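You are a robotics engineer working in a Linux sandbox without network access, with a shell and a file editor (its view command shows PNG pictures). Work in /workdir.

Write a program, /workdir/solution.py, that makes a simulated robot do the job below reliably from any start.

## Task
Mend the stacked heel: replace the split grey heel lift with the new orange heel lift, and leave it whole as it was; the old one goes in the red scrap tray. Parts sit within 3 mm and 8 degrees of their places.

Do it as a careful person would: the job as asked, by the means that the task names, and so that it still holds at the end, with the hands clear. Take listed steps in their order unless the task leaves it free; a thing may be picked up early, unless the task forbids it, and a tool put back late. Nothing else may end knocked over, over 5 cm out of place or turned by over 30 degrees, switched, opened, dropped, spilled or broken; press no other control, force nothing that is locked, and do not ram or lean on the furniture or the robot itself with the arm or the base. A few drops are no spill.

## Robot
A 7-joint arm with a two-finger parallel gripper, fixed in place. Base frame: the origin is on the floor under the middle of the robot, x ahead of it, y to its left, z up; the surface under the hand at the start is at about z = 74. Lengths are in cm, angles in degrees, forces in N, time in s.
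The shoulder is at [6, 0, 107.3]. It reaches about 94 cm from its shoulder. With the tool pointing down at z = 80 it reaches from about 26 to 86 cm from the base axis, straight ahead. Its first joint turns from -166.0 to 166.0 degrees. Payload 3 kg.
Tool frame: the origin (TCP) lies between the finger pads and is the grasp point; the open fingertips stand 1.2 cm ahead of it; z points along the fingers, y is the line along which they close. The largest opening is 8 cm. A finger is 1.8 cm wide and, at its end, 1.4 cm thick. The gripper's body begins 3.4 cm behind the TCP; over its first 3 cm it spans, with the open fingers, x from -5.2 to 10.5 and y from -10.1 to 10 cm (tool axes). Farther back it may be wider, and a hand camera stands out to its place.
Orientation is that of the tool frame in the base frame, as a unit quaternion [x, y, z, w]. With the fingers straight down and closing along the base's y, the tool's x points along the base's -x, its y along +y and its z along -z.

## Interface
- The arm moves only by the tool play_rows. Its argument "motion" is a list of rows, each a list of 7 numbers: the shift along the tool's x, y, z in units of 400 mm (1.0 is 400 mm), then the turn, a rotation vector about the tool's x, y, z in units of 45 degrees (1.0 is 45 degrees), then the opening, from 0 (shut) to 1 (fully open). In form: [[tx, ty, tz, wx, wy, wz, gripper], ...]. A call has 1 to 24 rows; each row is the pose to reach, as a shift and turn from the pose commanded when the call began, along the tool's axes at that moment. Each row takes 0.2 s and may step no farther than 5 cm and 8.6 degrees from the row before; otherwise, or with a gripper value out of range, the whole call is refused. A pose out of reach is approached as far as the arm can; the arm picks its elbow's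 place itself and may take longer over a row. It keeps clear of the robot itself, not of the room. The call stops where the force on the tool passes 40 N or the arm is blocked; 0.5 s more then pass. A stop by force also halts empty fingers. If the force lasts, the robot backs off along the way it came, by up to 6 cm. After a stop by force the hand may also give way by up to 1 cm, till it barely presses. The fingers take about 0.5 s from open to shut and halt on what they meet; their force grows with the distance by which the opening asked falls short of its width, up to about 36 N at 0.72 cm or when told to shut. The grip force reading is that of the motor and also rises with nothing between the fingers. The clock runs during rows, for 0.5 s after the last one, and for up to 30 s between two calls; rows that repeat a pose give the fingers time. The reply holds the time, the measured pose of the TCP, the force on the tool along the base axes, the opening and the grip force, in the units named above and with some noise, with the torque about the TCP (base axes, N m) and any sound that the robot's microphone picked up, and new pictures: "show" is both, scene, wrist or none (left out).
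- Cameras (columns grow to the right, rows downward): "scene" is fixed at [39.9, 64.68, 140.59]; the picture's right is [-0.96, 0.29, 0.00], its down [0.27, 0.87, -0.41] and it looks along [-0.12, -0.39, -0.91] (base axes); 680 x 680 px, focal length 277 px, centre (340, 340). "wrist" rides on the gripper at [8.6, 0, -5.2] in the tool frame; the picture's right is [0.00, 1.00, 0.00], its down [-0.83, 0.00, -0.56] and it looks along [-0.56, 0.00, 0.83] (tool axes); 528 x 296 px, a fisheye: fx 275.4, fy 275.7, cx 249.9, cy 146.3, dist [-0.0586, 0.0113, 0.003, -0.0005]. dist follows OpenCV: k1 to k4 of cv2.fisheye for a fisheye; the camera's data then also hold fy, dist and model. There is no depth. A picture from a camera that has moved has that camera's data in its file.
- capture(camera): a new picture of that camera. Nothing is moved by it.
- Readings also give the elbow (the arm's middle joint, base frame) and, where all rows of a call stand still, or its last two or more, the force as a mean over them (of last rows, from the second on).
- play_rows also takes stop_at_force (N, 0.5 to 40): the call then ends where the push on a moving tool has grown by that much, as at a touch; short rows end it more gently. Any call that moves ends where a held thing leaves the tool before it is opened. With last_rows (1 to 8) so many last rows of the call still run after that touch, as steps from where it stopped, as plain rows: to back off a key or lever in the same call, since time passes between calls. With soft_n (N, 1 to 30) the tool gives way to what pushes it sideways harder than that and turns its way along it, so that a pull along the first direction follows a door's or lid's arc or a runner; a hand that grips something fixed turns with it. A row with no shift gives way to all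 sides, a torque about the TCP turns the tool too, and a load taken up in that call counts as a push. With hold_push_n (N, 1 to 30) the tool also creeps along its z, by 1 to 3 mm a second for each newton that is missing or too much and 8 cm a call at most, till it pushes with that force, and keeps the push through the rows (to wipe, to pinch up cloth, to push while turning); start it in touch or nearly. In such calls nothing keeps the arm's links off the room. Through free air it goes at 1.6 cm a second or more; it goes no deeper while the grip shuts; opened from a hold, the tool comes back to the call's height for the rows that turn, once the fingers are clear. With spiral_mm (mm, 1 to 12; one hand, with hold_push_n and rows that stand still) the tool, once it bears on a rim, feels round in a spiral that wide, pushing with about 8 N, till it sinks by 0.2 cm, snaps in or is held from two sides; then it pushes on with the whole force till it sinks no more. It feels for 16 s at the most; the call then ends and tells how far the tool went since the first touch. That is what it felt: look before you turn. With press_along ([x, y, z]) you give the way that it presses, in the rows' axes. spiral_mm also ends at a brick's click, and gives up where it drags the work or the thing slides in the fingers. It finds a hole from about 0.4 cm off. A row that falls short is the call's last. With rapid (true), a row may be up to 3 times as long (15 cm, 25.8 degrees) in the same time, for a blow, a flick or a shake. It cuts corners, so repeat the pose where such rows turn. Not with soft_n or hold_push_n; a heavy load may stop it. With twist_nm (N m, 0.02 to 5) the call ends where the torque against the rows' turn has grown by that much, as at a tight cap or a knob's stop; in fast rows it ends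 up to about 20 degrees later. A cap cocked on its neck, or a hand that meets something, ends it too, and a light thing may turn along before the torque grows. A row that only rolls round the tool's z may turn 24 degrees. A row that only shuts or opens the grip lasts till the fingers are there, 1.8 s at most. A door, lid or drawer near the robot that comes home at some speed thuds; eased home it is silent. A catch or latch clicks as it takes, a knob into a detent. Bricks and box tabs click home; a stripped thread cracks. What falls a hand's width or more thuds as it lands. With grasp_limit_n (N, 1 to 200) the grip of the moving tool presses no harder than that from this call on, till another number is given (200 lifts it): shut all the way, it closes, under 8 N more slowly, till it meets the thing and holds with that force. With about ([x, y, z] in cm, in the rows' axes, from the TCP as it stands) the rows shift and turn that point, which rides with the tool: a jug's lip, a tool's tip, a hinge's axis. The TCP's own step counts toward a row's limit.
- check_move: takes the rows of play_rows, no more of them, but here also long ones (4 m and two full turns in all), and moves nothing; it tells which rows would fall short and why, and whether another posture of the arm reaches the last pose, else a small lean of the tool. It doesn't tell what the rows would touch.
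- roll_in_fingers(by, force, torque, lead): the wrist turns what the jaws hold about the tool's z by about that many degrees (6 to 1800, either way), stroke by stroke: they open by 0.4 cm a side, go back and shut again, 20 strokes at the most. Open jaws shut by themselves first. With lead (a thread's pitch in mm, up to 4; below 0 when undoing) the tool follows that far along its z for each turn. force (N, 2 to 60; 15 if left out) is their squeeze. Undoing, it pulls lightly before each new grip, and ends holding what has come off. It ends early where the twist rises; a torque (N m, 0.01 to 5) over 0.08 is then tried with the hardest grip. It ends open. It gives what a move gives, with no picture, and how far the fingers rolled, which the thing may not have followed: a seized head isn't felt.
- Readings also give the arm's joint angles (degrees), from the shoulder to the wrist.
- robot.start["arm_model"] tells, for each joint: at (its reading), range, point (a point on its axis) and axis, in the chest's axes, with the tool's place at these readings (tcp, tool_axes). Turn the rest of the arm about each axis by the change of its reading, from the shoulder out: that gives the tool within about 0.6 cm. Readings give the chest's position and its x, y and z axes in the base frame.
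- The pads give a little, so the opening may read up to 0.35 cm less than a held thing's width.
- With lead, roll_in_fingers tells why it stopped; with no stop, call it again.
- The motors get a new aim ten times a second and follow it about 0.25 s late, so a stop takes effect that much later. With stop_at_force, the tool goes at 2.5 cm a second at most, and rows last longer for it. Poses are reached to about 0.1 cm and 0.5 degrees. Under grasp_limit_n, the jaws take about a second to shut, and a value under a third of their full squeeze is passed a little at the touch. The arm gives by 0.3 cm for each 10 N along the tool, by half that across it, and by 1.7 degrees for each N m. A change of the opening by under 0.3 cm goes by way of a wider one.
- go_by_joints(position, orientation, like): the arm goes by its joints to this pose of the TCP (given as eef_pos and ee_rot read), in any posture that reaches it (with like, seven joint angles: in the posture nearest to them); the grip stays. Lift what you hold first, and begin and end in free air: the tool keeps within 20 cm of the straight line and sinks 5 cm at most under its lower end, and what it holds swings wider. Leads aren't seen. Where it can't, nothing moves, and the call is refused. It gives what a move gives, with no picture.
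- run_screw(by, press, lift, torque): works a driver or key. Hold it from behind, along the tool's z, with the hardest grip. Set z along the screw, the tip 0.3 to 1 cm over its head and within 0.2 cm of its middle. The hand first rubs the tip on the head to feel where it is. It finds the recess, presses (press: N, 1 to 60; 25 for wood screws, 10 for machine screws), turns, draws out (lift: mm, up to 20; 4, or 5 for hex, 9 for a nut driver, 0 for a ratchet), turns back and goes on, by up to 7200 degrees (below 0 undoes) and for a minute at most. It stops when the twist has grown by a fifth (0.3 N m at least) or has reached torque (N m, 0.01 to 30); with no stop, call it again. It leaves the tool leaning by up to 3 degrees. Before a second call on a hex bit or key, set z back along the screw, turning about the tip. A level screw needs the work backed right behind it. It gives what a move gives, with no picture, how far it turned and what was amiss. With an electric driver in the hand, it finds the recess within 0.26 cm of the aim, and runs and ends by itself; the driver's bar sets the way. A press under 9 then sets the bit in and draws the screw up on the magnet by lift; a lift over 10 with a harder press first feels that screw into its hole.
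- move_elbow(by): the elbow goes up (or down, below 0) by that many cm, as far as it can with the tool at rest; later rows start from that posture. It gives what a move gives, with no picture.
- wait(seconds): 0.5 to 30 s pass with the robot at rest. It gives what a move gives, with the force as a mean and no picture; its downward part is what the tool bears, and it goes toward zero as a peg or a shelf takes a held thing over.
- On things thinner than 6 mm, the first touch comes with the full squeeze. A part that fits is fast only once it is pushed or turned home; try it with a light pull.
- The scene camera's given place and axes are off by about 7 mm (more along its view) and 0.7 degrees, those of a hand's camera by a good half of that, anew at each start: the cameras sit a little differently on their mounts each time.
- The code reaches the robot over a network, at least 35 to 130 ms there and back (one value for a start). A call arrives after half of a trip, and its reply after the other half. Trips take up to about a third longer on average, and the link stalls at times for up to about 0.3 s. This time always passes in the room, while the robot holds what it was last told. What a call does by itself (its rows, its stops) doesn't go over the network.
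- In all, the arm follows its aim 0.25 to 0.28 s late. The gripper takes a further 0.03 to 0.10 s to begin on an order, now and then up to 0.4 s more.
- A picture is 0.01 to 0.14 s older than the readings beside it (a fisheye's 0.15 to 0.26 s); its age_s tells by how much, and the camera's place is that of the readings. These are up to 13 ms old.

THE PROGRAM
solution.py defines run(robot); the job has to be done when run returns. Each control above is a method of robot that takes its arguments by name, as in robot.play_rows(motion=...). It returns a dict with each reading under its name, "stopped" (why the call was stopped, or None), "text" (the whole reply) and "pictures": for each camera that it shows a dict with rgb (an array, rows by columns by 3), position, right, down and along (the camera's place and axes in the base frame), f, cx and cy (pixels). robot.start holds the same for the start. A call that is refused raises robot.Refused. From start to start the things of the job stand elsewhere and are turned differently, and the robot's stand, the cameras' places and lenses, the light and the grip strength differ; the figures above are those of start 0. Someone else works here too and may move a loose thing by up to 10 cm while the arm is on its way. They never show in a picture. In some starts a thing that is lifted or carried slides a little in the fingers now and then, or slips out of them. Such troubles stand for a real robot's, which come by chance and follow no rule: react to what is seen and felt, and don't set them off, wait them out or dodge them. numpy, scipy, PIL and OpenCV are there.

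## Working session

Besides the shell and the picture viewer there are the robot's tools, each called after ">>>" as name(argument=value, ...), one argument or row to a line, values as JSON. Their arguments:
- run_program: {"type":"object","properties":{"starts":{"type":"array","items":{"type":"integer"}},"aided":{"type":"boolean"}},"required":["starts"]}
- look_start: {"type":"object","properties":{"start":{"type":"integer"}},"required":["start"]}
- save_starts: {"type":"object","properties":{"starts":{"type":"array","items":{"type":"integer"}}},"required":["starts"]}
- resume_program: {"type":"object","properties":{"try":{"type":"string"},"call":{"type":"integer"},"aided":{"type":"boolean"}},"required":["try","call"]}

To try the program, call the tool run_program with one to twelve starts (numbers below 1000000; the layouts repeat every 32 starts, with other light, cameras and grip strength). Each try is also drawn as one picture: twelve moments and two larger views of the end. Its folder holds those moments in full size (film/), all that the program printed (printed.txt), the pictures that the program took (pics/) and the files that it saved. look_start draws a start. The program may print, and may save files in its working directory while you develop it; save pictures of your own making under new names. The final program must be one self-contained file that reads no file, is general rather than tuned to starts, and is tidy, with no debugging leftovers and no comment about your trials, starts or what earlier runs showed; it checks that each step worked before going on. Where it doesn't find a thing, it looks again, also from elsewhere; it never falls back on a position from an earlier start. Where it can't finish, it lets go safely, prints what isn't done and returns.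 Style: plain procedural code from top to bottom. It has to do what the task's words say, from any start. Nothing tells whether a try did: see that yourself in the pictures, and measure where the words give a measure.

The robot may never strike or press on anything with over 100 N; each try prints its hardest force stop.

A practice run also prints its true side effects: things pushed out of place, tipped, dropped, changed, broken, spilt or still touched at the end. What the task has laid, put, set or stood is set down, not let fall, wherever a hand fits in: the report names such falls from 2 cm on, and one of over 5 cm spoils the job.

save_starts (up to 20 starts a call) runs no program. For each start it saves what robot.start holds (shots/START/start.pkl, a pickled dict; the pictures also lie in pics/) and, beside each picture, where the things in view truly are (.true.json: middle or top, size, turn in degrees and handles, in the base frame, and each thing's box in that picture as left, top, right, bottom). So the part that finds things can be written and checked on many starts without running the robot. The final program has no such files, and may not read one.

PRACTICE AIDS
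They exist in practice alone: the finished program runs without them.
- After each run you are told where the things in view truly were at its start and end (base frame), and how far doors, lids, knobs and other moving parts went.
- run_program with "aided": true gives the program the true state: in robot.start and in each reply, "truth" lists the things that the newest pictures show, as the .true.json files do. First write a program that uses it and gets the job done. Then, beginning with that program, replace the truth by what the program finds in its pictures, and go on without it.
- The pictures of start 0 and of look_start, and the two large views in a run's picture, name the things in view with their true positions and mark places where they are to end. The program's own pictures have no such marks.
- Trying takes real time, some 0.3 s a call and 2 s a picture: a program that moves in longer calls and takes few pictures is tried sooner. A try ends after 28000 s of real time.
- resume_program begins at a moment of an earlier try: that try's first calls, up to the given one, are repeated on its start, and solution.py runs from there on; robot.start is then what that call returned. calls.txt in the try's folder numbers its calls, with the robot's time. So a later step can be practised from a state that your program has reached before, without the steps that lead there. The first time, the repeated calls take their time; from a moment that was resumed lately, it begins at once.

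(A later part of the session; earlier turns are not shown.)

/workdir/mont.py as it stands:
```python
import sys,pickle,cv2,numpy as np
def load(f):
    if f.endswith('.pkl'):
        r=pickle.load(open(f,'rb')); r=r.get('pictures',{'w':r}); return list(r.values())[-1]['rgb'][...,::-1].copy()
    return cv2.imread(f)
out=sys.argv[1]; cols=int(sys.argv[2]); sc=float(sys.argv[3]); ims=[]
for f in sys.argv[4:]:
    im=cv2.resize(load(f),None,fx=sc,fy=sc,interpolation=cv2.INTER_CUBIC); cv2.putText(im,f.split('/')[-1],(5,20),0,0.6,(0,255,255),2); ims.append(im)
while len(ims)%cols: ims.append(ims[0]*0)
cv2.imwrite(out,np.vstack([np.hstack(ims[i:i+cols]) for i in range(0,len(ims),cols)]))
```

```bash
cd /workdir; d=$(ls -d runs/*|tail -1); echo $d; cut -c1-230 $d/printed.txt
```

```text
runs/004_start0
a t 2.0 p [37.57, 43.56, 103.31] cp [ 37.77  43.47 103.3 ] F [-0.4, 0.7, 1.9] M [-0.02, -0.01, -0.03] w 7.99 gf 0.0 stop None rot [0.32 0.13 0.28]
w t 3.0 p [37.61, 43.53, 103.31] cp [ 37.77  43.47 103.3 ] F [-0.3, 0.2, -1.1] M [0.0, -0.04, -0.02] w 7.99 gf 0.1 stop None rot [0.21 0.09 0.03]
w t 4.1 p [37.61, 43.53, 103.31] cp [ 37.77  43.47 103.3 ] F [0.8, -0.4, -0.1] M [0.01, -0.01, -0.03] w 7.99 gf 0.1 stop None rot [0.21 0.09 0.03]
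w t 5.2 p [37.6, 43.53, 103.31] cp [ 37.77  43.47 103.3 ] F [-0.5, -0.1, -0.2] M [-0.01, 0.02, 0.0] w 7.99 gf 0.1 stop None rot [0.21 0.09 0.03]
w t 6.2 p [37.61, 43.53, 103.31] cp [ 37.77  43.47 103.3 ] F [0.7, -0.1, 0.6] M [-0.03, -0.03, 0.01] w 7.99 gf 0.1 stop None rot [0.21 0.09 0.03]
w t 7.3 p [37.61, 43.53, 103.31] cp [ 37.77  43.47 103.3 ] F [-0.4, 0.2, 0.6] M [-0.03, 0.01, 0.0] w 7.99 gf 0.2 stop None rot [0.21 0.09 0.03]
b t 8.4 p [40.32, 46.13, 92.2] cp [40.6 46.3 92.3] F [-0.7, 0.8, 0.7] M [-0.02, 0.02, 0.0] w 7.99 gf 0.1 stop None rot [0.17 0.19 0.03]
w t 9.5 p [40.26, 46.17, 92.19] cp [40.6 46.3 92.3] F [0.6, -0.1, -0.1] M [0.0, 0.0, 0.02] w 7.99 gf 0.0 stop None rot [0.21 0.09 0.03]
w t 10.6 p [40.26, 46.17, 92.19] cp [40.6 46.3 92.3] F [-0.1, 0.3, 0.3] M [0.02, 0.0, -0.02] w 7.99 gf 0.0 stop None rot [0.21 0.09 0.03]
w t 11.6 p [40.26, 46.17, 92.19] cp [40.6 46.3 92.3] F [-0.7, 0.3, -0.3] M [-0.02, 0.0, -0.03] w 7.99 gf 0.1 stop None rot [0.21 0.09 0.03]
w t 12.7 p [40.26, 46.17, 92.19] cp [40.6 46.3 92.3] F [0.0, 0.6, -0.3] M [0.01, 0.0, 0.01] w 7.99 gf 0.0 stop None rot [0.21 0.09 0.03]
w t 13.7 p [40.26, 46.17, 92.19] cp [40.6 46.3 92.3] F [-0.4, -0.7, 0.6] M [0.01, 0.0, 0.02] w 7.99 gf 0.1 stop None rot [0.21 0.09 0.03]
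  settle t 16.6 p [40.88, 46.65, 92.2] cp [41.01 46.59 92.34] F [0.0, 0.0, -0.8] M [-0.03, -0.04, 0.02] w 7.2 gf 0.1 stop None rot [0.11 0.04 0.06]
  settle t 17.6 p [40.88, 46.41, 92.21] cp [40.95 46.46 92.29] F [0.1, 0.2, -0.1] M [-0.01, 0.01, -0.02] w 7.2 gf 0.1 stop None rot [-0.06 -0.15  0.08]
  settle t 18.6 p [40.82, 46.55, 92.2] cp [40.88 46.56 92.23] F [0.4, -0.7, 0.2] M [-0.04, -0.03, -0.01] w 7.2 gf 0.1 stop None rot [-0.23 -0.34  0.11]
  settle t 19.5 p [40.82, 46.54, 92.2] cp [40.87 46.52 92.18] F [-0.3, -0.1, 0.1] M [0.01, 0.0, 0.02] w 7.2 gf 0.1 stop None rot [-0.15  0.06  0.14]
  settle t 21.7 p [40.8, 46.48, 90.13] cp [40.83 46.54 90.18] F [0.3, -0.4, 0.7] M [0.01, 0.02, 0.05] w 7.2 gf 0.1 stop None rot [0.06 0.15 0.06]
  settle t 22.7 p [40.82, 46.57, 90.13] cp [40.85 46.58 90.2 ] F [0.3, 0.8, -0.7] M [0.04, 0.0, 0.0] w 7.2 gf 0.2 stop None rot [0.11 0.04 0.08]
  settle t 23.7 p [40.8, 46.48, 90.16] cp [40.84 46.52 90.22] F [0.5, 0.0, -0.3] M [0.01, 0.01, -0.03] w 7.2 gf 0.0 stop None rot [ 0.15 -0.06  0.11]
at t 23.7 p [40.8, 46.48, 90.16] cp [40.84 46.52 90.22] F [0.5, 0.0, -0.3] M [0.01, 0.01, -0.03] w 7.2 gf 0.0 stop None rot [ 0.15 -0.06  0.11]
shut t 25.6 p [40.8, 46.48, 90.15] cp [40.84 46.52 90.22] F [0.2, 0.0, 0.3] M [0.03, 0.0, -0.01] w 4.63 gf 23.9 stop None rot [ 0.15 -0.06  0.11]
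lift t 27.6 p [40.8, 46.48, 90.15] cp [40.84 46.52 90.37] F [0.7, 0.5, -2.8] M [0.04, 0.02, -0.01] w 4.63 gf 24.4 stop None rot [ 0.15 -0.06  0.11]
chest axes: [[1.0, 0.0, -0.0001], [0.0, 1.0, -0.0001], [0.0001, 0.0001, 1.0]] [0.23, 0.31, -1.73]
lift t 29.6 p [40.81, 46.51, 90.5] cp [40.84 46.52 90.52] F [-1.0, 0.9, 0.4] M [0.02, 0.01, -0.01] w 4.63 gf 24.5 stop None rot [ 0.15 -0.06  0.11]
heard: pop [-0.04, 0.05, -0.12]
lift t 30.8 p [40.82, 46.54, 90.63] cp [40.84 46.52 90.67] F [0.2, 0.2, -0.2] M [0.0, -0.01, -0.01] w 4.63 gf 24.5 stop None rot [ 0.15 -0.06  0.11]
chest axes: [[1.0, 0.0, 0.0], [0.0, 1.0, 0.0], [0.0, 0.0, 1.0]] [0.07, 0.03, -0.23]
lift t 31.9 p [40.84, 46.61, 90.83] cp [40.84 46.52 90.82] F [-0.4, -0.4, -0.2] M [0.04, 0.01, 0.01] w 4.63 gf 24.2 stop None rot [ 0.15 -0.06  0.11]
chest axes: [[1.0, 0.0, 0.0], [0.0, 1.0, 0.0], [0.0, 0.0, 1.0]] [-0.35, -0.03, -0.03]
lift t 33.1 p [40.85, 46.61, 90.93] cp [40.84 46.52 90.97] F [-0.4, -0.2, 0.6] M [0.02, 0.01, 0.01] w 4.63 gf 24.4 stop None rot [ 0.15 -0.06  0.11]
chest axes: [[1.0, 0.0, 0.0], [0.0, 1.0, 0.0], [0.0, 0.0, 1.0]] [0.33, -0.17, 0.03]
lift t 34.3 p [40.86, 46.57, 91.12] cp [40.84 46.52 91.12] F [-0.2, 0.6, -0.9] M [-0.02, 0.0, 0.0] w 4.63 gf 23.8 stop None rot [ 0.15 -0.06  0.11]
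chest axes: [[1.0, 0.0, 0.0], [0.0, 1.0, 0.0], [0.0, 0.0, 1.0]] [-0.36, -0.05, -0.3]
up t 35.2 p [40.92, 46.48, 93.0] cp [40.84 46.52 93.  ] F [0.0, -0.2, 0.0] M [0.01, -0.01, -0.04] w 4.63 gf 24.2 stop None rot [ 0.15 -0.06  0.11]
  settle t 39.6 p [36.36, 63.19, 78.07] cp [36.45 62.98 78.04] F [-0.4, 0.2, -0.5] M [0.01, 0.01, 0.01] w 4.63 gf 23.8 stop None rot [ 0.09 -0.21  0.06]
  settle t 40.6 p [36.37, 63.19, 78.06] cp [36.45 63.06 77.97] F [0.0, -0.5, -0.1] M [-0.03, 0.02, 0.04] w 4.63 gf 24.2 stop None rot [0.21 0.09 0.08]
  settle t 41.6 p [36.38, 63.25, 77.92] cp [36.44 63.14 77.91] F [-0.8, 0.0, -0.6] M [-0.03, 0.02, -0.01] w 4.63 gf 23.4 stop None rot [ 0.26 -0.02  0.11]
  settle t 42.5 p [36.38, 63.26, 77.94] cp [36.42 63.16 77.99] F [0.5, 0.3, 0.7] M [0.0, 0.02, -0.01] w 4.63 gf 24.3 stop None rot [ 0.3  -0.12  0.14]
down t 44.2 p [36.49, 63.19, 77.13] cp [36.49 63.19 77.13] F [-0.1, -0.2, 0.2] M [0.04, 0.01, -0.01] w 4.63 gf 24.3 stop stopped in row 5: the force on the tool changed by as much as was asked; the commanded pose now lies on the r
time_s: 44.2
eef_pos: [36.49, 63.19, 77.13]
ee_rot: [-0.383, 0.924, 0.0, 0.001]
contact_force: [-0.1, -0.2, 0.2]
moment: [0.04, 0.01, -0.01]
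width: 4.63
gripper_force: 24.3
joint angles: [67.0, 50.6, -3.3, 87.7, 3.6, 41.7, 17.3]
elbow: [17.96, 27.23, 120.8]
joints allow a turn about the tool's z of: [120.0, -250.0]
chest position: [-0.01, 0.0, 107.31]
chest axes: [[1.0, 0.0, 0.0], [0.0, 1.0, 0.0], [0.0, 0.0, 1.0]]
stopped in row 5: the force on the tool changed by as much as was asked; the commanded pose now lies on the row's line, as far along as the tool got
open t 45.5 p [36.5, 63.2, 77.12] cp [36.49 63.19 77.13] F [0.0, 1.0, 0.0] M [0.0, 0.0, 0.0] w 6.82 gf 0.0 stop None rot [-0.51  0.04 -0.  ]
  settle t 51.5 p [40.84, 46.39, 91.34] cp [40.95 46.29 91.13] F [0.1, 0.6, 0.0] M [0.01, -0.03, 0.0] w 7.25 gf 0.0 stop None rot [-0.24  0.27  0.06]
  settle t 52.4 p [40.77, 46.53, 91.47] cp [40.93 46.42 91.24] F [0.5, 0.7, -0.1] M [-0.03, 0.0, 0.0] w 7.25 gf 0.1 stop None rot [-0.15  0.06  0.08]
  settle t 53.4 p [40.85, 46.59, 91.3] cp [40.97 46.4  91.22] F [-0.6, 0.9, 0.4] M [0.0, 0.05, 0.04] w 7.25 gf 0.0 stop None rot [-0.21 -0.09  0.11]
  settle t 54.4 p [40.82, 46.47, 91.36] cp [40.93 46.32 91.37] F [0.4, -0.6, 0.1] M [-0.01, -0.02, 0.01] w 7.25 gf 0.1 stop None rot [-0.41  0.08 -0.22]
  settle t 56.6 p [40.8, 46.62, 89.5] cp [40.9  46.38 89.43] F [-0.7, 0.0, 0.3] M [0.01, 0.0, -0.01] w 7.25 gf 0.1 stop None rot [-0.34  0.23 -0.16]
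  settle t 57.6 p [40.87, 46.45, 89.45] cp [40.92 46.28 89.38] F [1.0, 1.2, 1.3] M [-0.02, -0.02, -0.01] w 7.25 gf 0.0 stop None rot [-0.39  0.34  0.02]
  settle t 58.5 p [40.76, 46.45, 89.46] cp [40.86 46.34 89.38] F [-0.2, -0.6, 0.7] M [0.02, -0.01, 0.0] w 7.25 gf 0.0 stop None rot [-0.58  0.51 -0.31]
  settle t 59.5 p [40.79, 46.46, 89.45] cp [40.91 46.4  89.37] F [0.1, 0.1, 0.5] M [0.0, 0.01, 0.03] w 7.25 gf 0.0 stop None rot [-0.36 -0.03 -0.13]
at t 59.5 p [40.79, 46.46, 89.45] cp [40.91 46.4  89.37] F [0.1, 0.1, 0.5] M [0.0, 0.01, 0.03] w 7.25 gf 0.0 stop None rot [-0.36 -0.03 -0.13]
shut t 61.5 p [40.79, 46.46, 89.44] cp [40.91 46.4  89.37] F [-1.1, -0.4, 0.2] M [0.02, -0.04, 0.02] w 4.87 gf 23.7 stop None rot [-0.36 -0.03 -0.13]
lift t 62.9 p [40.8, 46.47, 89.65] cp [40.91 46.4  89.52] F [0.4, -0.1, -0.3] M [-0.02, 0.0, 0.0] w 4.87 gf 23.6 stop None rot [-0.36 -0.03 -0.13]
chest axes: [[1.0, 0.0, 0.0], [0.0, 1.0, 0.0], [0.0, 0.0, 1.0]] [-0.04, 0.02, -0.14]
lift t 64.0 p [40.8, 46.45, 89.74] cp [40.91 46.4  89.67] F [-0.8, 0.4, 0.4] M [-0.01, -0.02, -0.03] w 4.87 gf 23.8 stop None rot [-0.36 -0.03 -0.13]
chest axes: [[1.0, 0.0, 0.0], [0.0, 1.0, 0.0], [0.0, 0.0, 1.0]] [0.1, 0.12, -0.39]
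lift t 65.2 p [40.77, 46.48, 89.97] cp [40.91 46.4  89.82] F [-0.6, -0.2, -0.4] M [0.03, 0.0, -0.04] w 4.87 gf 23.6 stop None rot [-0.36 -0.03 -0.13]
chest axes: [[1.0, 0.0, 0.0], [0.0, 1.0, 0.0], [0.0, 0.0, 1.0]] [-0.22, 0.08, -0.07]
lift t 66.4 p [40.69, 46.5, 90.04] cp [40.91 46.4  89.97] F [0.3, -0.4, 0.2] M [-0.01, -0.01, -0.01] w 4.87 gf 23.5 stop None rot [-0.36 -0.03 -0.13]
chest axes: [[1.0, 0.0, 0.0], [0.0, 1.0, 0.0], [0.0, 0.0, 1.0]] [-0.17, 0.16, 0.02]
lift t 67.5 p [40.7, 46.53, 90.14] cp [40.91 46.4  90.12] F [0.7, -0.4, -0.4] M [-0.01, 0.02, 0.0] w 4.87 gf 23.9 stop None rot [-0.36 -0.03 -0.13]
chest axes: [[1.0, 0.0, 0.0], [0.0, 1.0, 0.0], [0.0, 0.0, 1.0]] [-0.4, -0.19, -0.01]
lift t 68.7 p [40.79, 46.49, 90.35] cp [40.91 46.4  90.27] F [0.1, -0.1, 0.6] M [0.01, 0.0, -0.02] w 4.87 gf 23.9 stop None rot [-0.36 -0.03 -0.13]
chest axes: [[1.0, 0.0, 0.0], [0.0, 1.0, 0.0], [0.0, 0.0, 1.0]] [0.23, 0.3, -0.45]
up t 69.9 p [40.76, 46.38, 93.27] cp [40.91 46.4  93.  ] F [0.1, 0.1, -0.7] M [0.01, -0.03, 0.03] w 4.87 gf 23.8 stop None rot [-0.36 -0.03 -0.13]
  settle t 74.7 p [30.93, 68.59, 78.16] cp [31.08 68.6  78.35] F [0.0, -0.6, -0.4] M [0.03, 0.01, 0.0] w 4.87 gf 23.7 stop None rot [-0.26  0.02 -0.16]
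  settle t 75.6 p [31.13, 68.53, 78.06] cp [31.2  68.58 78.19] F [0.1, 0.0, 0.3] M [-0.01, -0.01, 0.01] w 4.87 gf 24.0 stop None rot [-0.11 -0.04 -0.23]
  settle t 76.6 p [31.07, 68.66, 77.97] cp [31.13 68.63 78.13] F [0.1, 0.4, -0.5] M [0.02, -0.01, 0.0] w 4.87 gf 23.4 stop None rot [-0.51  0.03 -0.31]
  settle t 77.6 p [31.07, 68.54, 78.03] cp [31.11 68.54 78.16] F [-0.2, 1.1, 0.0] M [-0.01, 0.0, -0.01] w 4.87 gf 24.1 stop None rot [-0.32 -0.13 -0.39]
down t 79.4 p [31.07, 68.6, 77.09] cp [31.07 68.6  77.09] F [0.2, -0.5, 1.0] M [-0.01, 0.01, 0.02] w 4.87 gf 23.7 stop stopped in row 6: the force on the tool changed by as much as was asked; the commanded pose now lies on the row
time_s: 79.4
eef_pos: [31.07, 68.6, 77.09]
ee_rot: [-0.382, 0.924, 0.001, 0.002]
contact_force: [0.2, -0.5, 1.0]
moment: [-0.01, 0.01, 0.02]
width: 4.87
gripper_force: 23.7
joint angles: [70.9, 55.6, -1.3, 78.1, 1.4, 46.1, 24.3]
elbow: [16.3, 28.87, 118.41]
joints allow a turn about the tool's z of: [110.0, -260.0]
chest position: [-0.01, 0.0, 107.31]
chest axes: [[1.0, 0.0, 0.0], [0.0, 1.0, 0.0], [0.0, 0.0, 1.0]]
stopped in row 6: the force on the tool changed by as much as was asked; the commanded pose now lies on the row's line, as far along as the tool got
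open t 80.7 p [31.08, 68.6, 77.09] cp [31.07 68.6  77.09] F [0.5, 0.1, 0.7] M [0.0, -0.01, -0.02] w 6.75 gf 0.1 stop None rot [0. 0. 0.]
  settle t 87.1 p [40.8, 46.55, 90.72] cp [40.82 46.46 90.49] F [0.4, 0.4, -0.1] M [0.02, 0.03, 0.0] w 7.18 gf 0.1 stop None rot [-0.18  0.42  0.06]
  settle t 88.0 p [40.85, 46.54, 90.71] cp [40.84 46.43 90.52] F [1.1, -0.6, -0.2] M [0.0, 0.01, 0.0] w 7.18 gf 0.0 stop None rot [0.02 0.26 0.19]
  settle t 89.0 p [40.9, 46.42, 90.82] cp [40.8  46.4  90.56] F [0.1, 0.0, 0.5] M [-0.01, 0.0, 0.0] w 7.18 gf 0.1 stop None rot [0.21 0.09 0.32]
  settle t 90.0 p [40.75, 46.56, 90.69] cp [40.71 46.49 90.49] F [0.1, 0.3, 0.2] M [-0.02, 0.0, 0.01] w 7.18 gf 0.1 stop None rot [-0.19  0.17  0.5 ]
  settle t 92.2 p [40.82, 46.52, 88.67] cp [40.67 46.39 88.58] F [0.5, 0.4, -0.2] M [0.03, 0.02, 0.0] w 7.18 gf 0.0 stop None rot [-0.24  0.27  0.16]
  settle t 93.2 p [40.82, 46.5, 88.77] cp [40.67 46.39 88.66] F [0.9, 0.2, 0.5] M [-0.02, -0.01, 0.03] w 7.18 gf 0.0 stop None rot [0.06 0.15 0.34]
  settle t 94.1 p [40.81, 46.42, 88.66] cp [40.66 46.4  88.64] F [-0.1, 0.5, 0.4] M [-0.02, 0.03, -0.01] w 7.18 gf 0.2 stop None rot [-0.15  0.06  0.47]
  settle t 95.1 p [40.75, 46.54, 88.79] cp [40.66 46.49 88.73] F [-0.1, 0.1, -0.3] M [0.01, 0.03, 0.0] w 7.18 gf 0.0 stop None rot [-0.22  0.53  0.14]
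at t 95.1 p [40.75, 46.54, 88.79] cp [40.66 46.49 88.73] F [-0.1, 0.1, -0.3] M [0.01, 0.03, 0.0] w 7.18 gf 0.0 stop None rot [-0.22  0.53  0.14]
shut t 96.9 p [40.76, 46.53, 88.79] cp [40.66 46.49 88.73] F [-0.3, 0.2, 0.2] M [0.01, 0.05, -0.05] w 5.09 gf 22.4 stop None rot [-0.22  0.53  0.14]
lift t 98.1 p [40.77, 46.59, 88.92] cp [40.66 46.49 88.88] F [-0.4, 0.0, -0.8] M [0.0, -0.03, 0.04] w 5.09 gf 23.1 stop None rot [-0.22  0.53  0.14]
chest axes: [[1.0, 0.0, 0.0], [0.0, 1.0, 0.0], [0.0, 0.0, 1.0]] [0.31, 0.07, 0.3]
lift t 99.3 p [40.77, 46.57, 89.12] cp [40.66 46.49 89.03] F [0.6, 0.6, -0.1] M [0.0, -0.01, 0.01] w 5.09 gf 22.9 stop None rot [-0.22  0.53  0.14]
chest axes: [[1.0, 0.0, 0.0], [0.0, 1.0, 0.0], [0.0, 0.0, 1.0]] [-0.15, 0.22, -0.13]
lift t 100.5 p [40.75, 46.54, 89.19] cp [40.66 46.49 89.18] F [0.9, -1.0, -1.1] M [-0.02, -0.02, 0.01] w 5.09 gf 22.5 stop None rot [-0.17  0.42  0.14]
chest axes: [[1.0, 0.0, 0.0], [0.0, 1.0, 0.0], [0.0, 0.0, 1.0]] [0.96, -0.69, -0.42]
lift t 101.6 p [40.74, 46.56, 89.27] cp [40.66 46.49 89.33] F [0.4, -0.1, -0.1] M [-0.04, 0.0, -0.05] w 5.09 gf 22.9 stop None rot [-0.22  0.53  0.14]
chest axes: [[1.0, 0.0, 0.0], [0.0, 1.0, 0.0], [0.0, 0.0, 1.0]] [0.51, -0.19, -0.19]
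lift t 102.8 p [40.74, 46.56, 89.48] cp [40.66 46.49 89.48] F [1.1, 0.7, 0.0] M [-0.02, 0.05, 0.0] w 5.09 gf 23.2 stop None rot [-0.22  0.53  0.14]
chest axes: [[1.0, 0.0, 0.0], [0.0, 1.0, 0.0], [0.0, 0.0, 1.0]] [-0.11, -0.26, -0.22]
lift t 104.0 p [40.85, 46.53, 89.67] cp [40.66 46.49 89.63] F [0.0, 1.0, -0.6] M [0.0, -0.01, 0.03] w 5.09 gf 23.0 stop None rot [-0.22  0.53  0.14]
chest axes: [[1.0, 0.0, 0.0], [0.0, 1.0, 0.0], [0.0, 0.0, 1.0]] [-0.28, 0.01, -0.31]
up t 105.3 p [40.73, 46.46, 93.15] cp [40.66 46.49 93.  ] F [0.5, 0.4, 0.2] M [0.0, -0.05, 0.02] w 5.09 gf 23.2 stop None rot [-0.32  0.49  0.04]
  settle t 110.6 p [25.81, 73.89, 78.03] cp [25.82 74.14 77.99] F [-0.5, 0.0, 0.4] M [-0.01, 0.01, -0.01] w 5.09 gf 23.3 stop None rot [-0.19  0.17  0.06]
  settle t 111.6 p [25.7, 73.93, 78.04] cp [25.76 74.13 77.96] F [-0.6, 0.7, -0.8] M [-0.01, 0.01, 0.01] w 5.09 gf 22.9 stop None rot [-0.22  0.53  0.34]
  settle t 112.6 p [25.87, 73.88, 78.01] cp [25.81 74.08 77.92] F [-0.9, 0.5, 0.5] M [-0.01, -0.04, -0.04] w 5.09 gf 22.8 stop None rot [0.02 0.26 0.16]
  settle t 113.5 p [25.63, 73.96, 77.98] cp [25.69 74.08 77.91] F [0.3, -0.6, -0.4] M [-0.01, -0.01, -0.03] w 5.09 gf 22.9 stop None rot [-0.15  0.06  0.44]
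down t 115.4 p [25.7, 73.93, 77.1] cp [25.7  73.93 77.1 ] F [-0.3, -0.6, 1.1] M [-0.03, 0.03, 0.01] w 5.09 gf 22.9 stop stopped in row 6: the force on the tool changed by as much as was asked; the commanded pose now lies on the ro
time_s: 115.4
eef_pos: [25.7, 73.93, 77.1]
ee_rot: [-0.385, 0.923, 0.0, -0.001]
contact_force: [-0.3, -0.6, 1.1]
moment: [-0.03, 0.03, 0.01]
width: 5.09
gripper_force: 22.9
joint angles: [74.5, 63.5, 0.9, 63.1, -1.0, 53.5, 30.2]
elbow: [14.67, 30.77, 113.99]
joints allow a turn about the tool's z of: [100.0, -260.0]
chest position: [-0.01, 0.0, 107.31]
chest axes: [[1.0, 0.0, 0.0], [0.0, 1.0, 0.0], [0.0, 0.0, 1.0]]
stopped in row 6: the force on the tool changed by as much as was asked; the commanded pose now lies on the row's line, as far along as the tool got
open t 116.9 p [25.7, 73.93, 77.1] cp [25.7  73.93 77.1 ] F [-0.9, 0.8, -0.3] M [0.03, -0.04, -0.02] w 6.8 gf 0.1 stop None rot [0. 0. 0.]
  settle t 123.5 p [40.73, 46.47, 90.18] cp [40.92 46.66 90.15] F [0.1, 0.5, 0.1] M [0.02, -0.01, 0.02] w 7.21 gf 0.0 stop None rot [ 0.19 -0.17 -0.15]
  settle t 124.5 p [40.77, 46.59, 90.04] cp [41.01 46.71 90.02] F [0.0, 0.3, 0.1] M [0.0, 0.01, -0.02] w 7.21 gf 0.2 stop None rot [-0.15  0.06 -0.23]
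  settle t 125.5 p [40.86, 46.55, 90.06] cp [41.05 46.63 90.03] F [0.0, -1.1, -0.2] M [0.01, 0.02, 0.01] w 7.21 gf 0.0 stop None rot [ 0.06  0.15 -0.31]
  settle t 126.5 p [40.75, 46.52, 90.07] cp [41.   46.59 90.02] F [0.1, -0.2, 0.1] M [0.02, -0.01, -0.01] w 7.21 gf 0.1 stop None rot [ 0.09 -0.21 -0.39]
  settle t 128.9 p [40.82, 46.57, 88.05] cp [41.09 46.62 87.94] F [-0.9, -0.2, -0.3] M [-0.01, 0.0, -0.01] w 7.21 gf 0.0 stop None rot [ 0.19 -0.17 -0.16]
  settle t 129.8 p [40.79, 46.5, 88.04] cp [41.09 46.57 87.94] F [0.7, 0.1, 0.3] M [0.0, 0.0, 0.01] w 7.21 gf 0.2 stop None rot [-0.15  0.06 -0.23]
  settle t 130.8 p [40.89, 46.46, 88.07] cp [41.11 46.58 87.95] F [0.1, 0.1, 1.0] M [0.0, 0.01, 0.01] w 7.21 gf 0.0 stop None rot [ 0.06  0.15 -0.31]
  settle t 131.8 p [40.76, 46.51, 88.05] cp [41.03 46.63 87.93] F [0.6, -0.5, 0.1] M [0.01, 0.03, -0.03] w 7.21 gf 0.1 stop None rot [ 0.09 -0.21 -0.39]
at t 131.8 p [40.76, 46.51, 88.05] cp [41.03 46.63 87.93] F [0.6, -0.5, 0.1] M [0.01, 0.03, -0.03] w 7.21 gf 0.1 stop None rot [ 0.09 -0.21 -0.39]
shut t 133.6 p [40.76, 46.51, 88.06] cp [41.03 46.63 87.93] F [-1.1, 0.5, 0.5] M [0.0, -0.01, 0.0] w 5.34 gf 23.3 stop None rot [ 0.09 -0.21 -0.39]
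lift t 134.8 p [40.76, 46.52, 88.17] cp [41.03 46.63 88.08] F [-0.6, 0.5, -0.4] M [-0.05, 0.02, -0.01] w 5.34 gf 22.8 stop None rot [ 0.09 -0.21 -0.39]
chest axes: [[1.0, 0.0, 0.0], [0.0, 1.0, 0.0], [0.0, 0.0, 1.0]] [0.37, 0.04, -0.16]
lift t 136.0 p [40.77, 46.6, 88.37] cp [41.03 46.63 88.23] F [-0.8, -0.7, -0.1] M [0.02, 0.01, 0.02] w 5.34 gf 23.5 stop None rot [ 0.09 -0.21 -0.39]
chest axes: [[1.0, 0.0, 0.0], [0.0, 1.0, 0.0], [0.0, 0.0, 1.0]] [-0.04, -0.17, 0.21]
lift t 137.2 p [40.84, 46.56, 88.53] cp [41.03 46.63 88.38] F [-1.5, -1.4, -0.7] M [-0.02, 0.05, -0.01] w 5.34 gf 23.0 stop None rot [ 0.09 -0.21 -0.39]
chest axes: [[1.0, 0.0, 0.0], [0.0, 1.0, 0.0], [0.0, 0.0, 1.0]] [-1.22, -1.21, -0.8]
lift t 138.3 p [40.84, 46.55, 88.66] cp [41.03 46.63 88.53] F [0.1, -0.9, -0.7] M [0.02, -0.01, 0.01] w 5.34 gf 23.2 stop None rot [ 0.09 -0.21 -0.39]
chest axes: [[1.0, 0.0, 0.0], [0.0, 1.0, 0.0], [0.0, 0.0, 1.0]] [-0.56, -0.88, -0.35]
lift t 139.5 p [40.84, 46.54, 88.87] cp [41.03 46.63 88.68] F [0.3, -0.7, -0.2] M [0.0, -0.02, 0.03] w 5.34 gf 23.1 stop None rot [ 0.09 -0.21 -0.39]
chest axes: [[1.0, 0.0, 0.0], [0.0, 1.0, 0.0], [0.0, 0.0, 1.0]] [-0.23, -0.31, 0.22]
lift t 140.7 p [40.83, 46.53, 88.98] cp [41.03 46.63 88.83] F [-1.5, 0.3, 0.3] M [-0.03, -0.03, 0.02] w 5.34 gf 23.0 stop None rot [ 0.09 -0.21 -0.39]
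chest axes: [[1.0, 0.0, 0.0], [0.0, 1.0, 0.0], [0.0, 0.0, 1.0]] [-0.14, -0.28, -0.08]
up t 142.2 p [40.89, 46.38, 93.05] cp [41.03 46.63 93.  ] F [0.7, 0.0, -0.5] M [0.01, 0.02, -0.01] w 5.34 gf 22.8 stop None rot [ 0.09 -0.21 -0.39]
```

```bash
cd /workdir; python3 mont.py v/a.png 2 1.7 runs/004_start0/{p0b,p0c,p1a,p1b,p2a,p2c,p3a,p3c}.pkl;  python3 mont.py v/b.png 2 1.7 runs/004_start0/{p0d,p0e,p2d,p2e,q1,q2}.pkl
```

```text
(no output)
```

View /workdir/v/a.png

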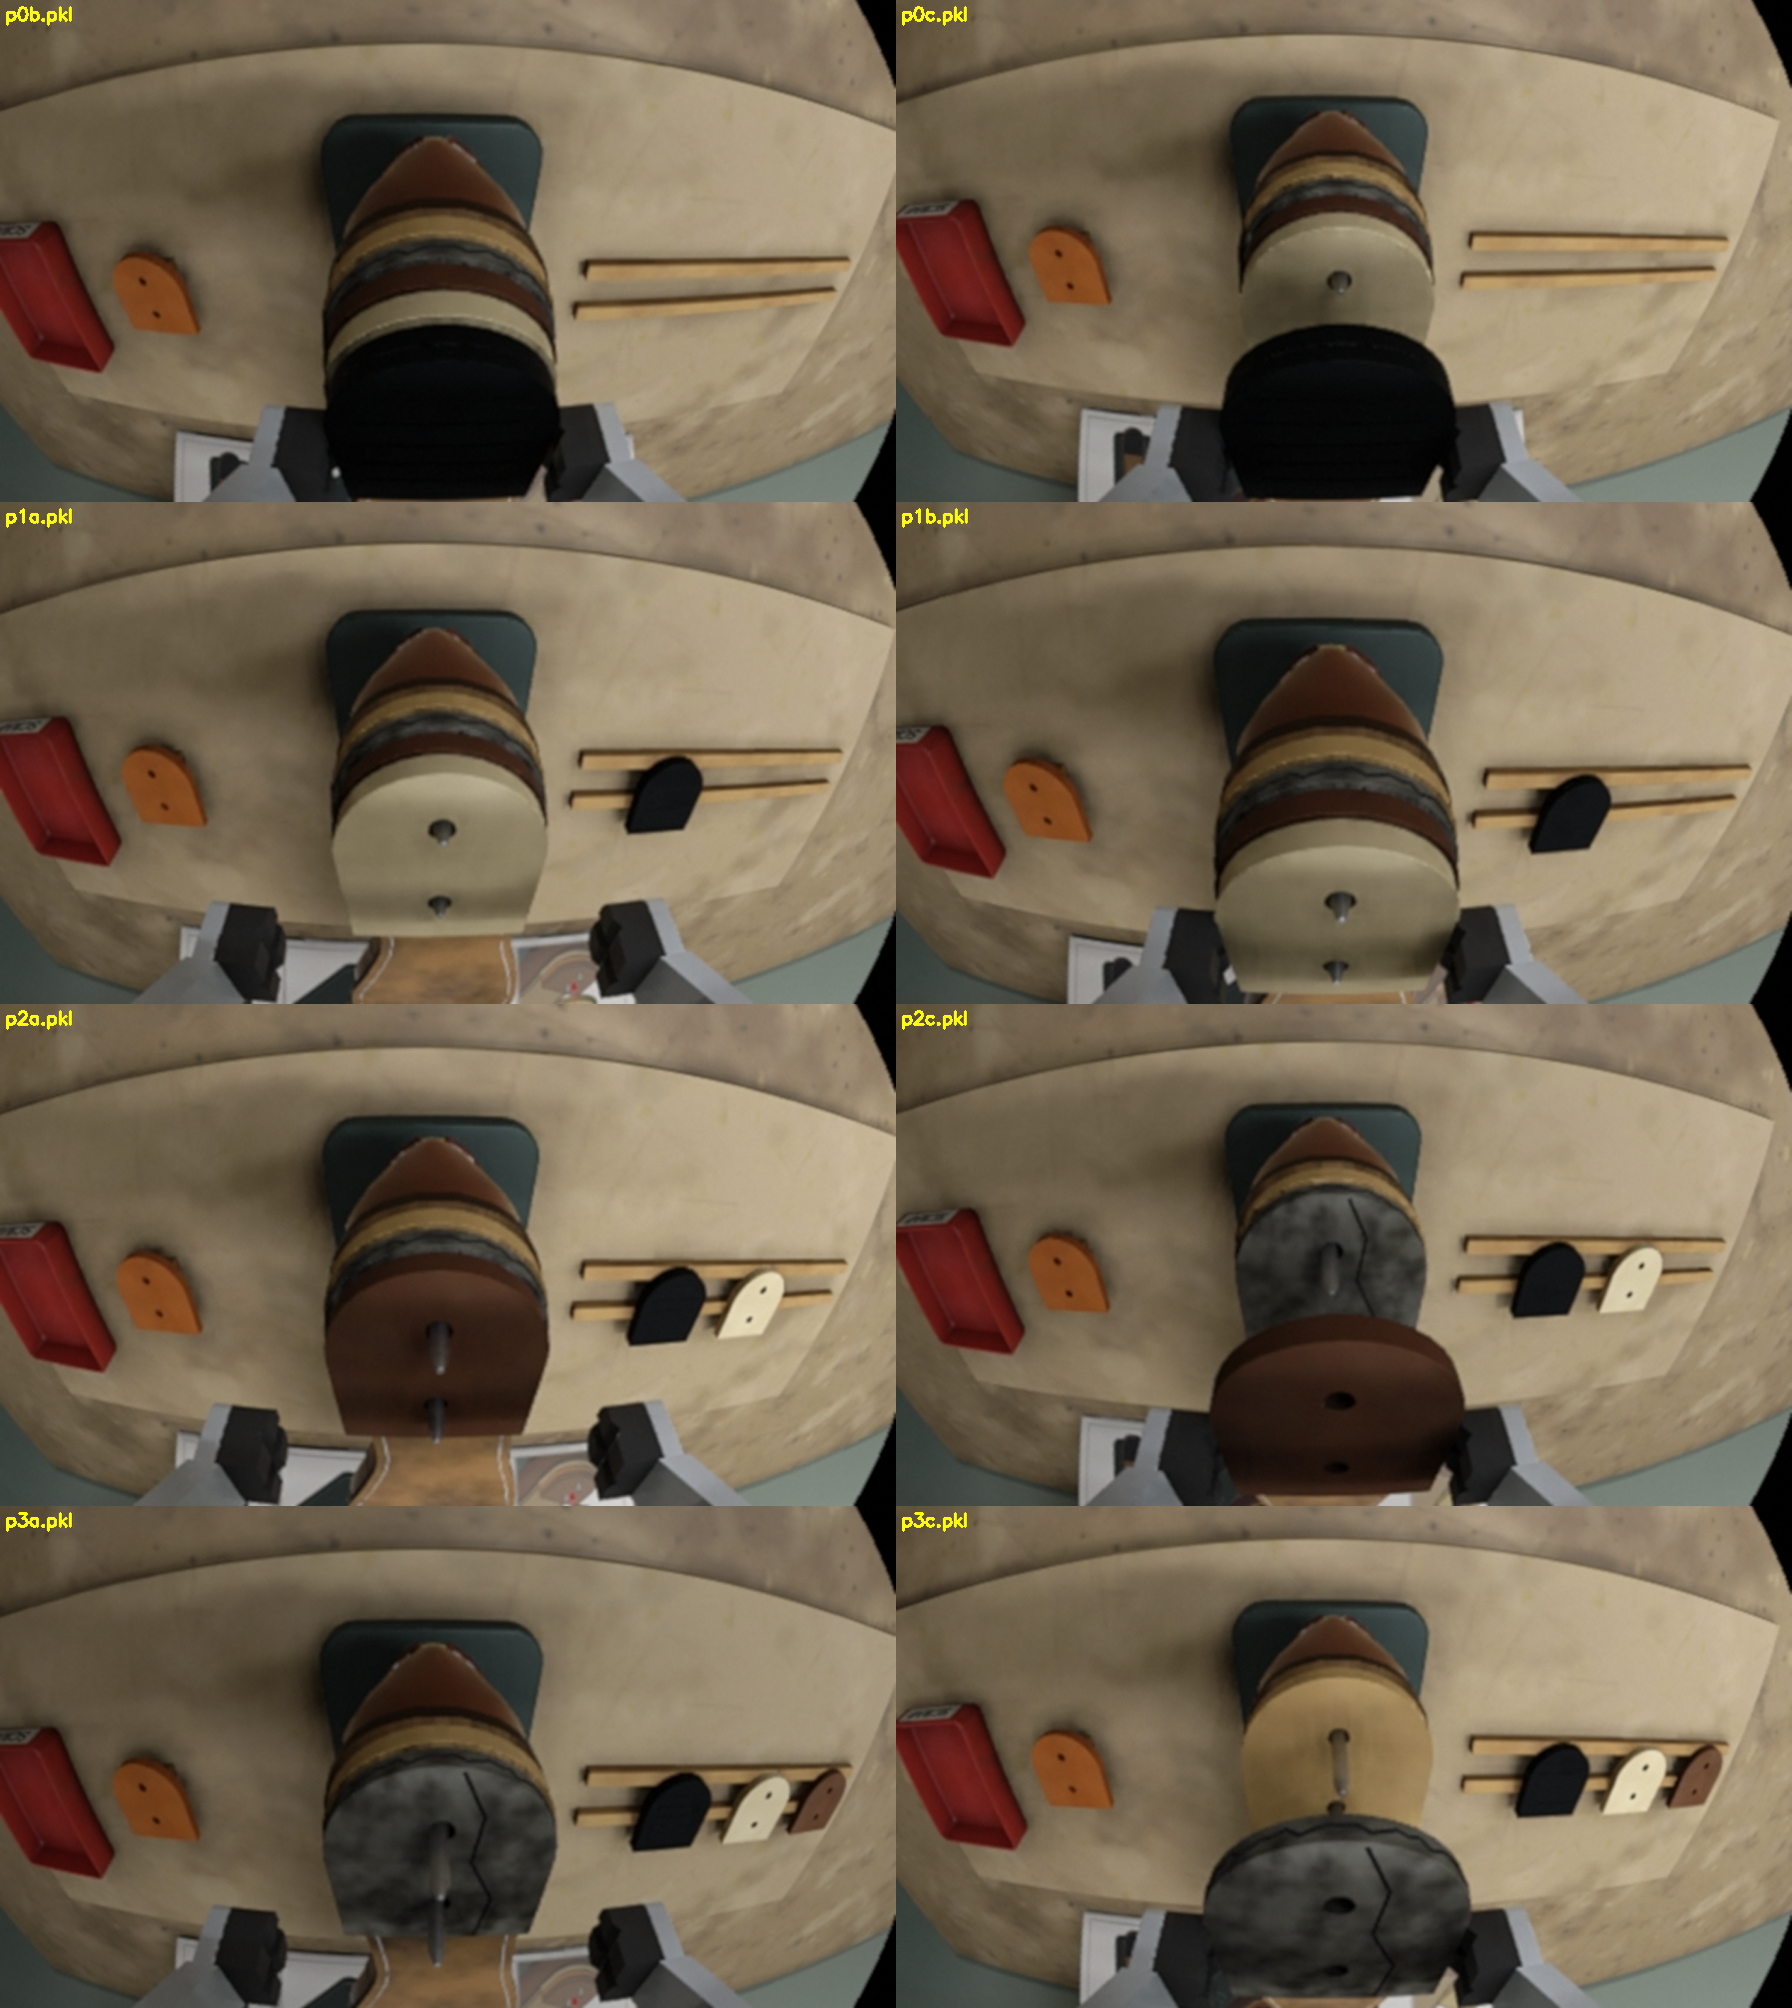

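View /workdir/v/b.png

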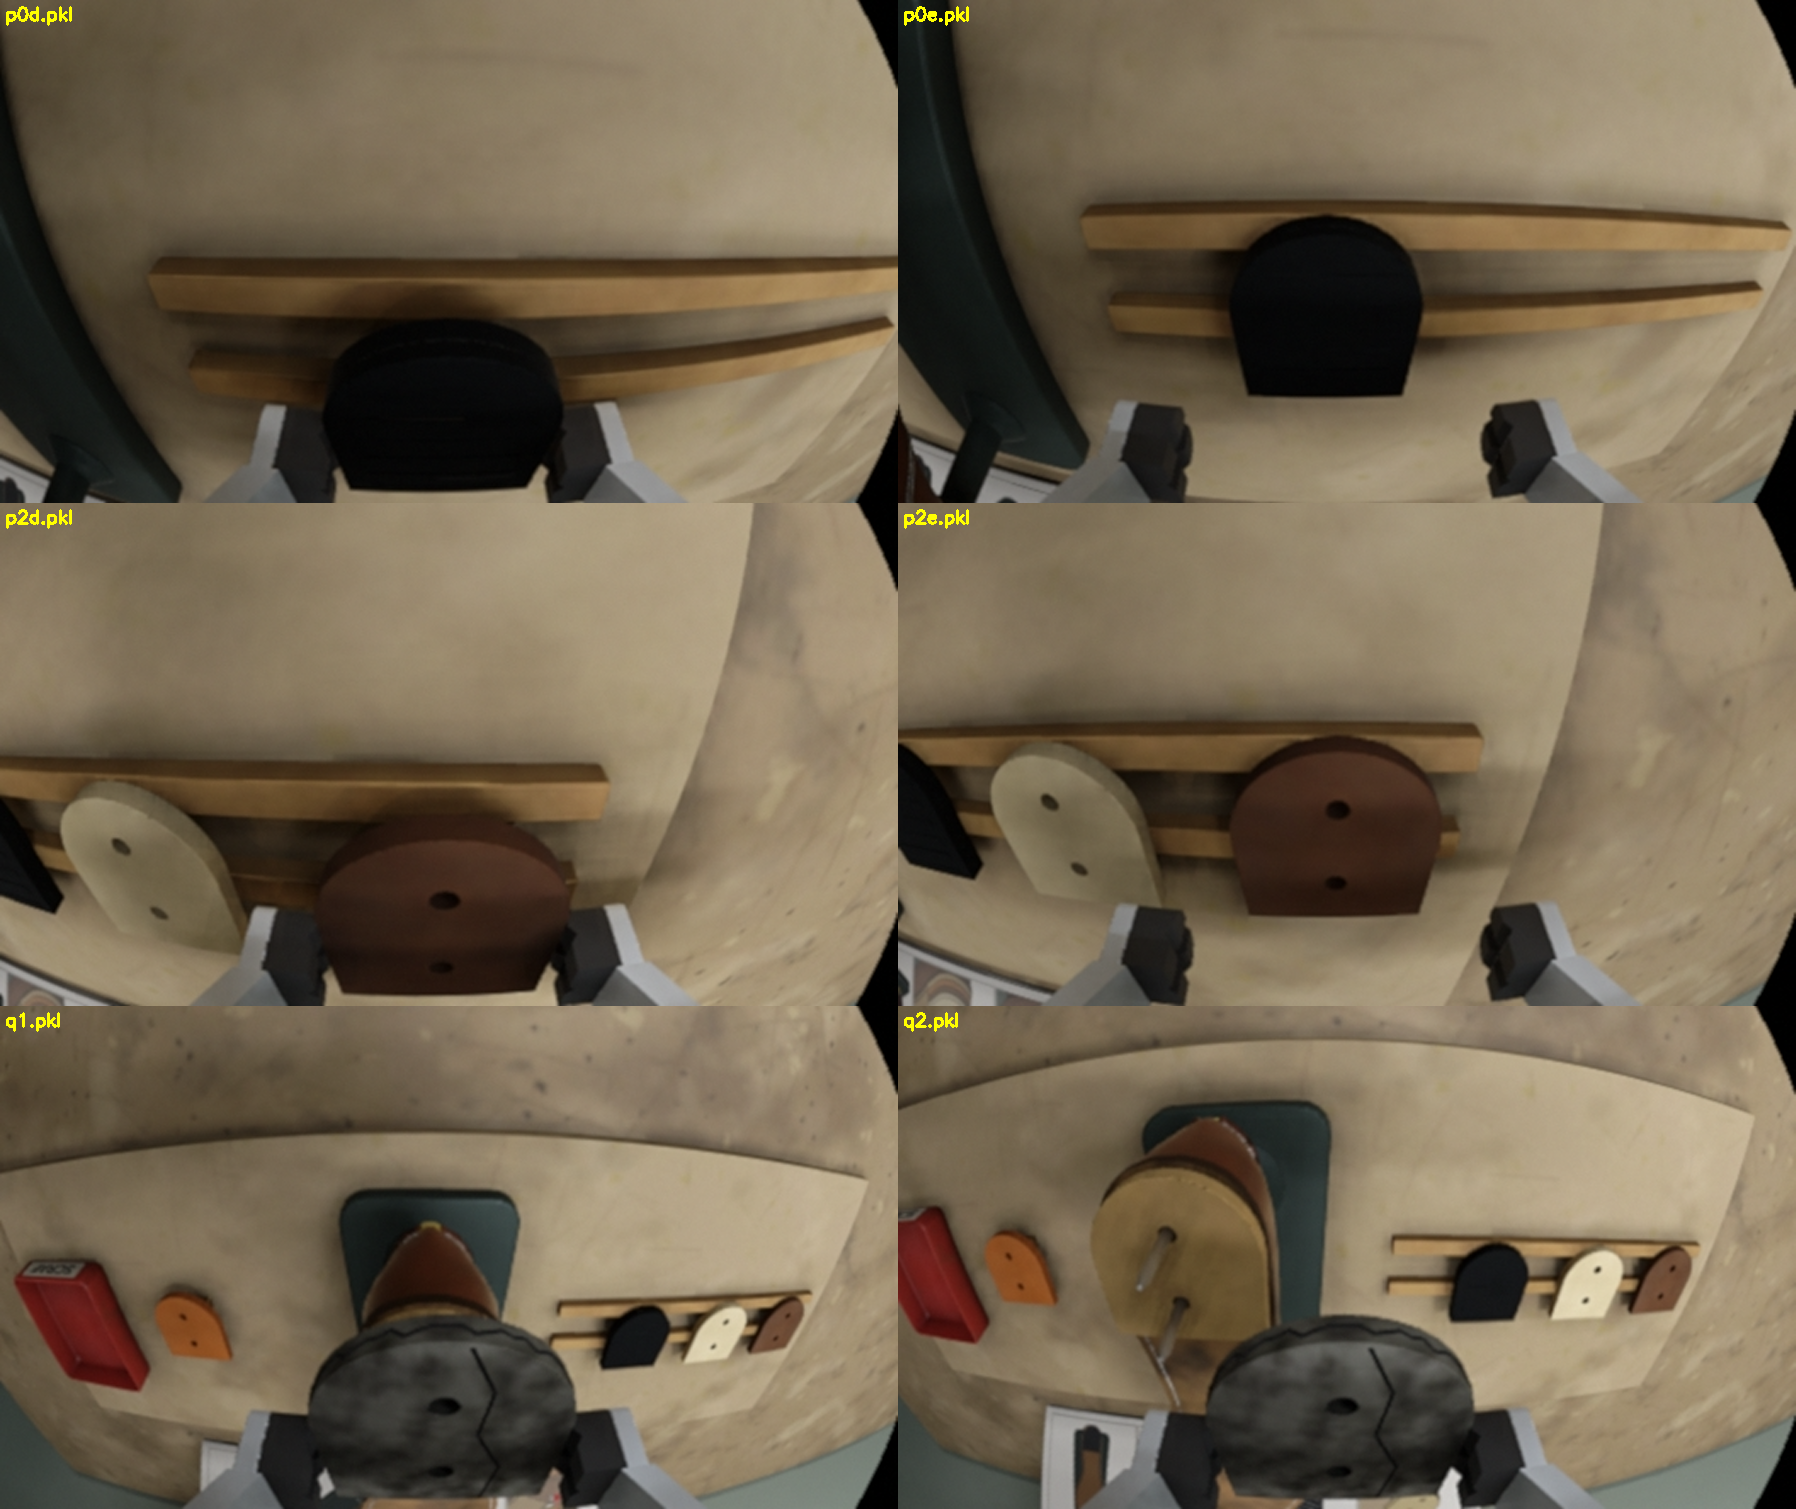

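```bash
cd /workdir; cat > vis.py <<'EOF'
import numpy as np, cv2, pickle
from scipy.spatial.transform import Rotation as Rot
def pic(f):
    r=pickle.load(open(f,'rb')); return list(r['pictures'].values())[-1]
def project(c,P,corr=np.zeros(6)):
    A=np.array([c['right'],c['down'],c['along']],float)
    q=(np.asarray(P,float)-np.asarray(c['position']))@A.T-corr[:3]
    q=q@Rot.from_rotvec(corr[3:],degrees=True).as_matrix()
    if c.get('model')=='fisheye':
        r=np.hypot(q[...,0],q[...,1])+1e-12; t=np.arctan2(r,q[...,2]); k=c['dist']
        d=t*(1+t*t*(k[0]+t*t*(k[1]+t*t*(k[2]+t*t*k[3]))))/r
        return np.stack([c['f']*q[...,0]*d+c['cx'],c['fy']*q[...,1]*d+c['cy']],-1)
    return np.stack([c['f']*q[...,0]/q[...,2]+c['cx'],c['f']*q[...,1]/q[...,2]+c['cy']],-1)
def rect(c,o,yaw,half=4,s=60,corr=np.zeros(6)):
    u=np.array([np.cos(np.radians(yaw)),np.sin(np.radians(yaw)),0]); v=np.array([-u[1],u[0],0])
    g=np.arange(-half*s,half*s+1)/s
    P=np.array(o)+g[:,None,None]*u+g[None,:,None]*v
    m=project(c,P,corr).astype(np.float32)
    im=cv2.remap(c['rgb'],m[...,0],m[...,1],cv2.INTER_CUBIC)[...,::-1].copy()
    im=(255*(im/255.)**0.7).astype(np.uint8)
    for k in range(0,2*half*s+1,s):
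        im[k,::4]=255; im[::4,k]=255
    return im
EOF
python3 -c "
from vis import *
a='runs/003_start0/';b='runs/004_start0/'
L=[(a+'e',[58.1,39.8,76.4]),(a+'f',[58.1,39.8,76.4]),(a+'a',[40.6,46.3,89.7]),(a+'c',[40.6,46.3,89.7]),(a+'d',[40.6,46.3,89.7]),(b+'p1a',[40.6,46.3,88.8]),(b+'p2a',[40.6,46.3,88.1]),(b+'p3a',[40.6,46.3,87.4]),(b+'q2',[40.6,46.3,86.7])]
ims=[rect(pic(f+'.pkl'),o,45) for f,o in L]
cv2.imwrite('v/a.png',np.vstack([np.hstack(ims[i:i+3]) for i in (0,3,6)]))
"
```

```text
(no output)
```

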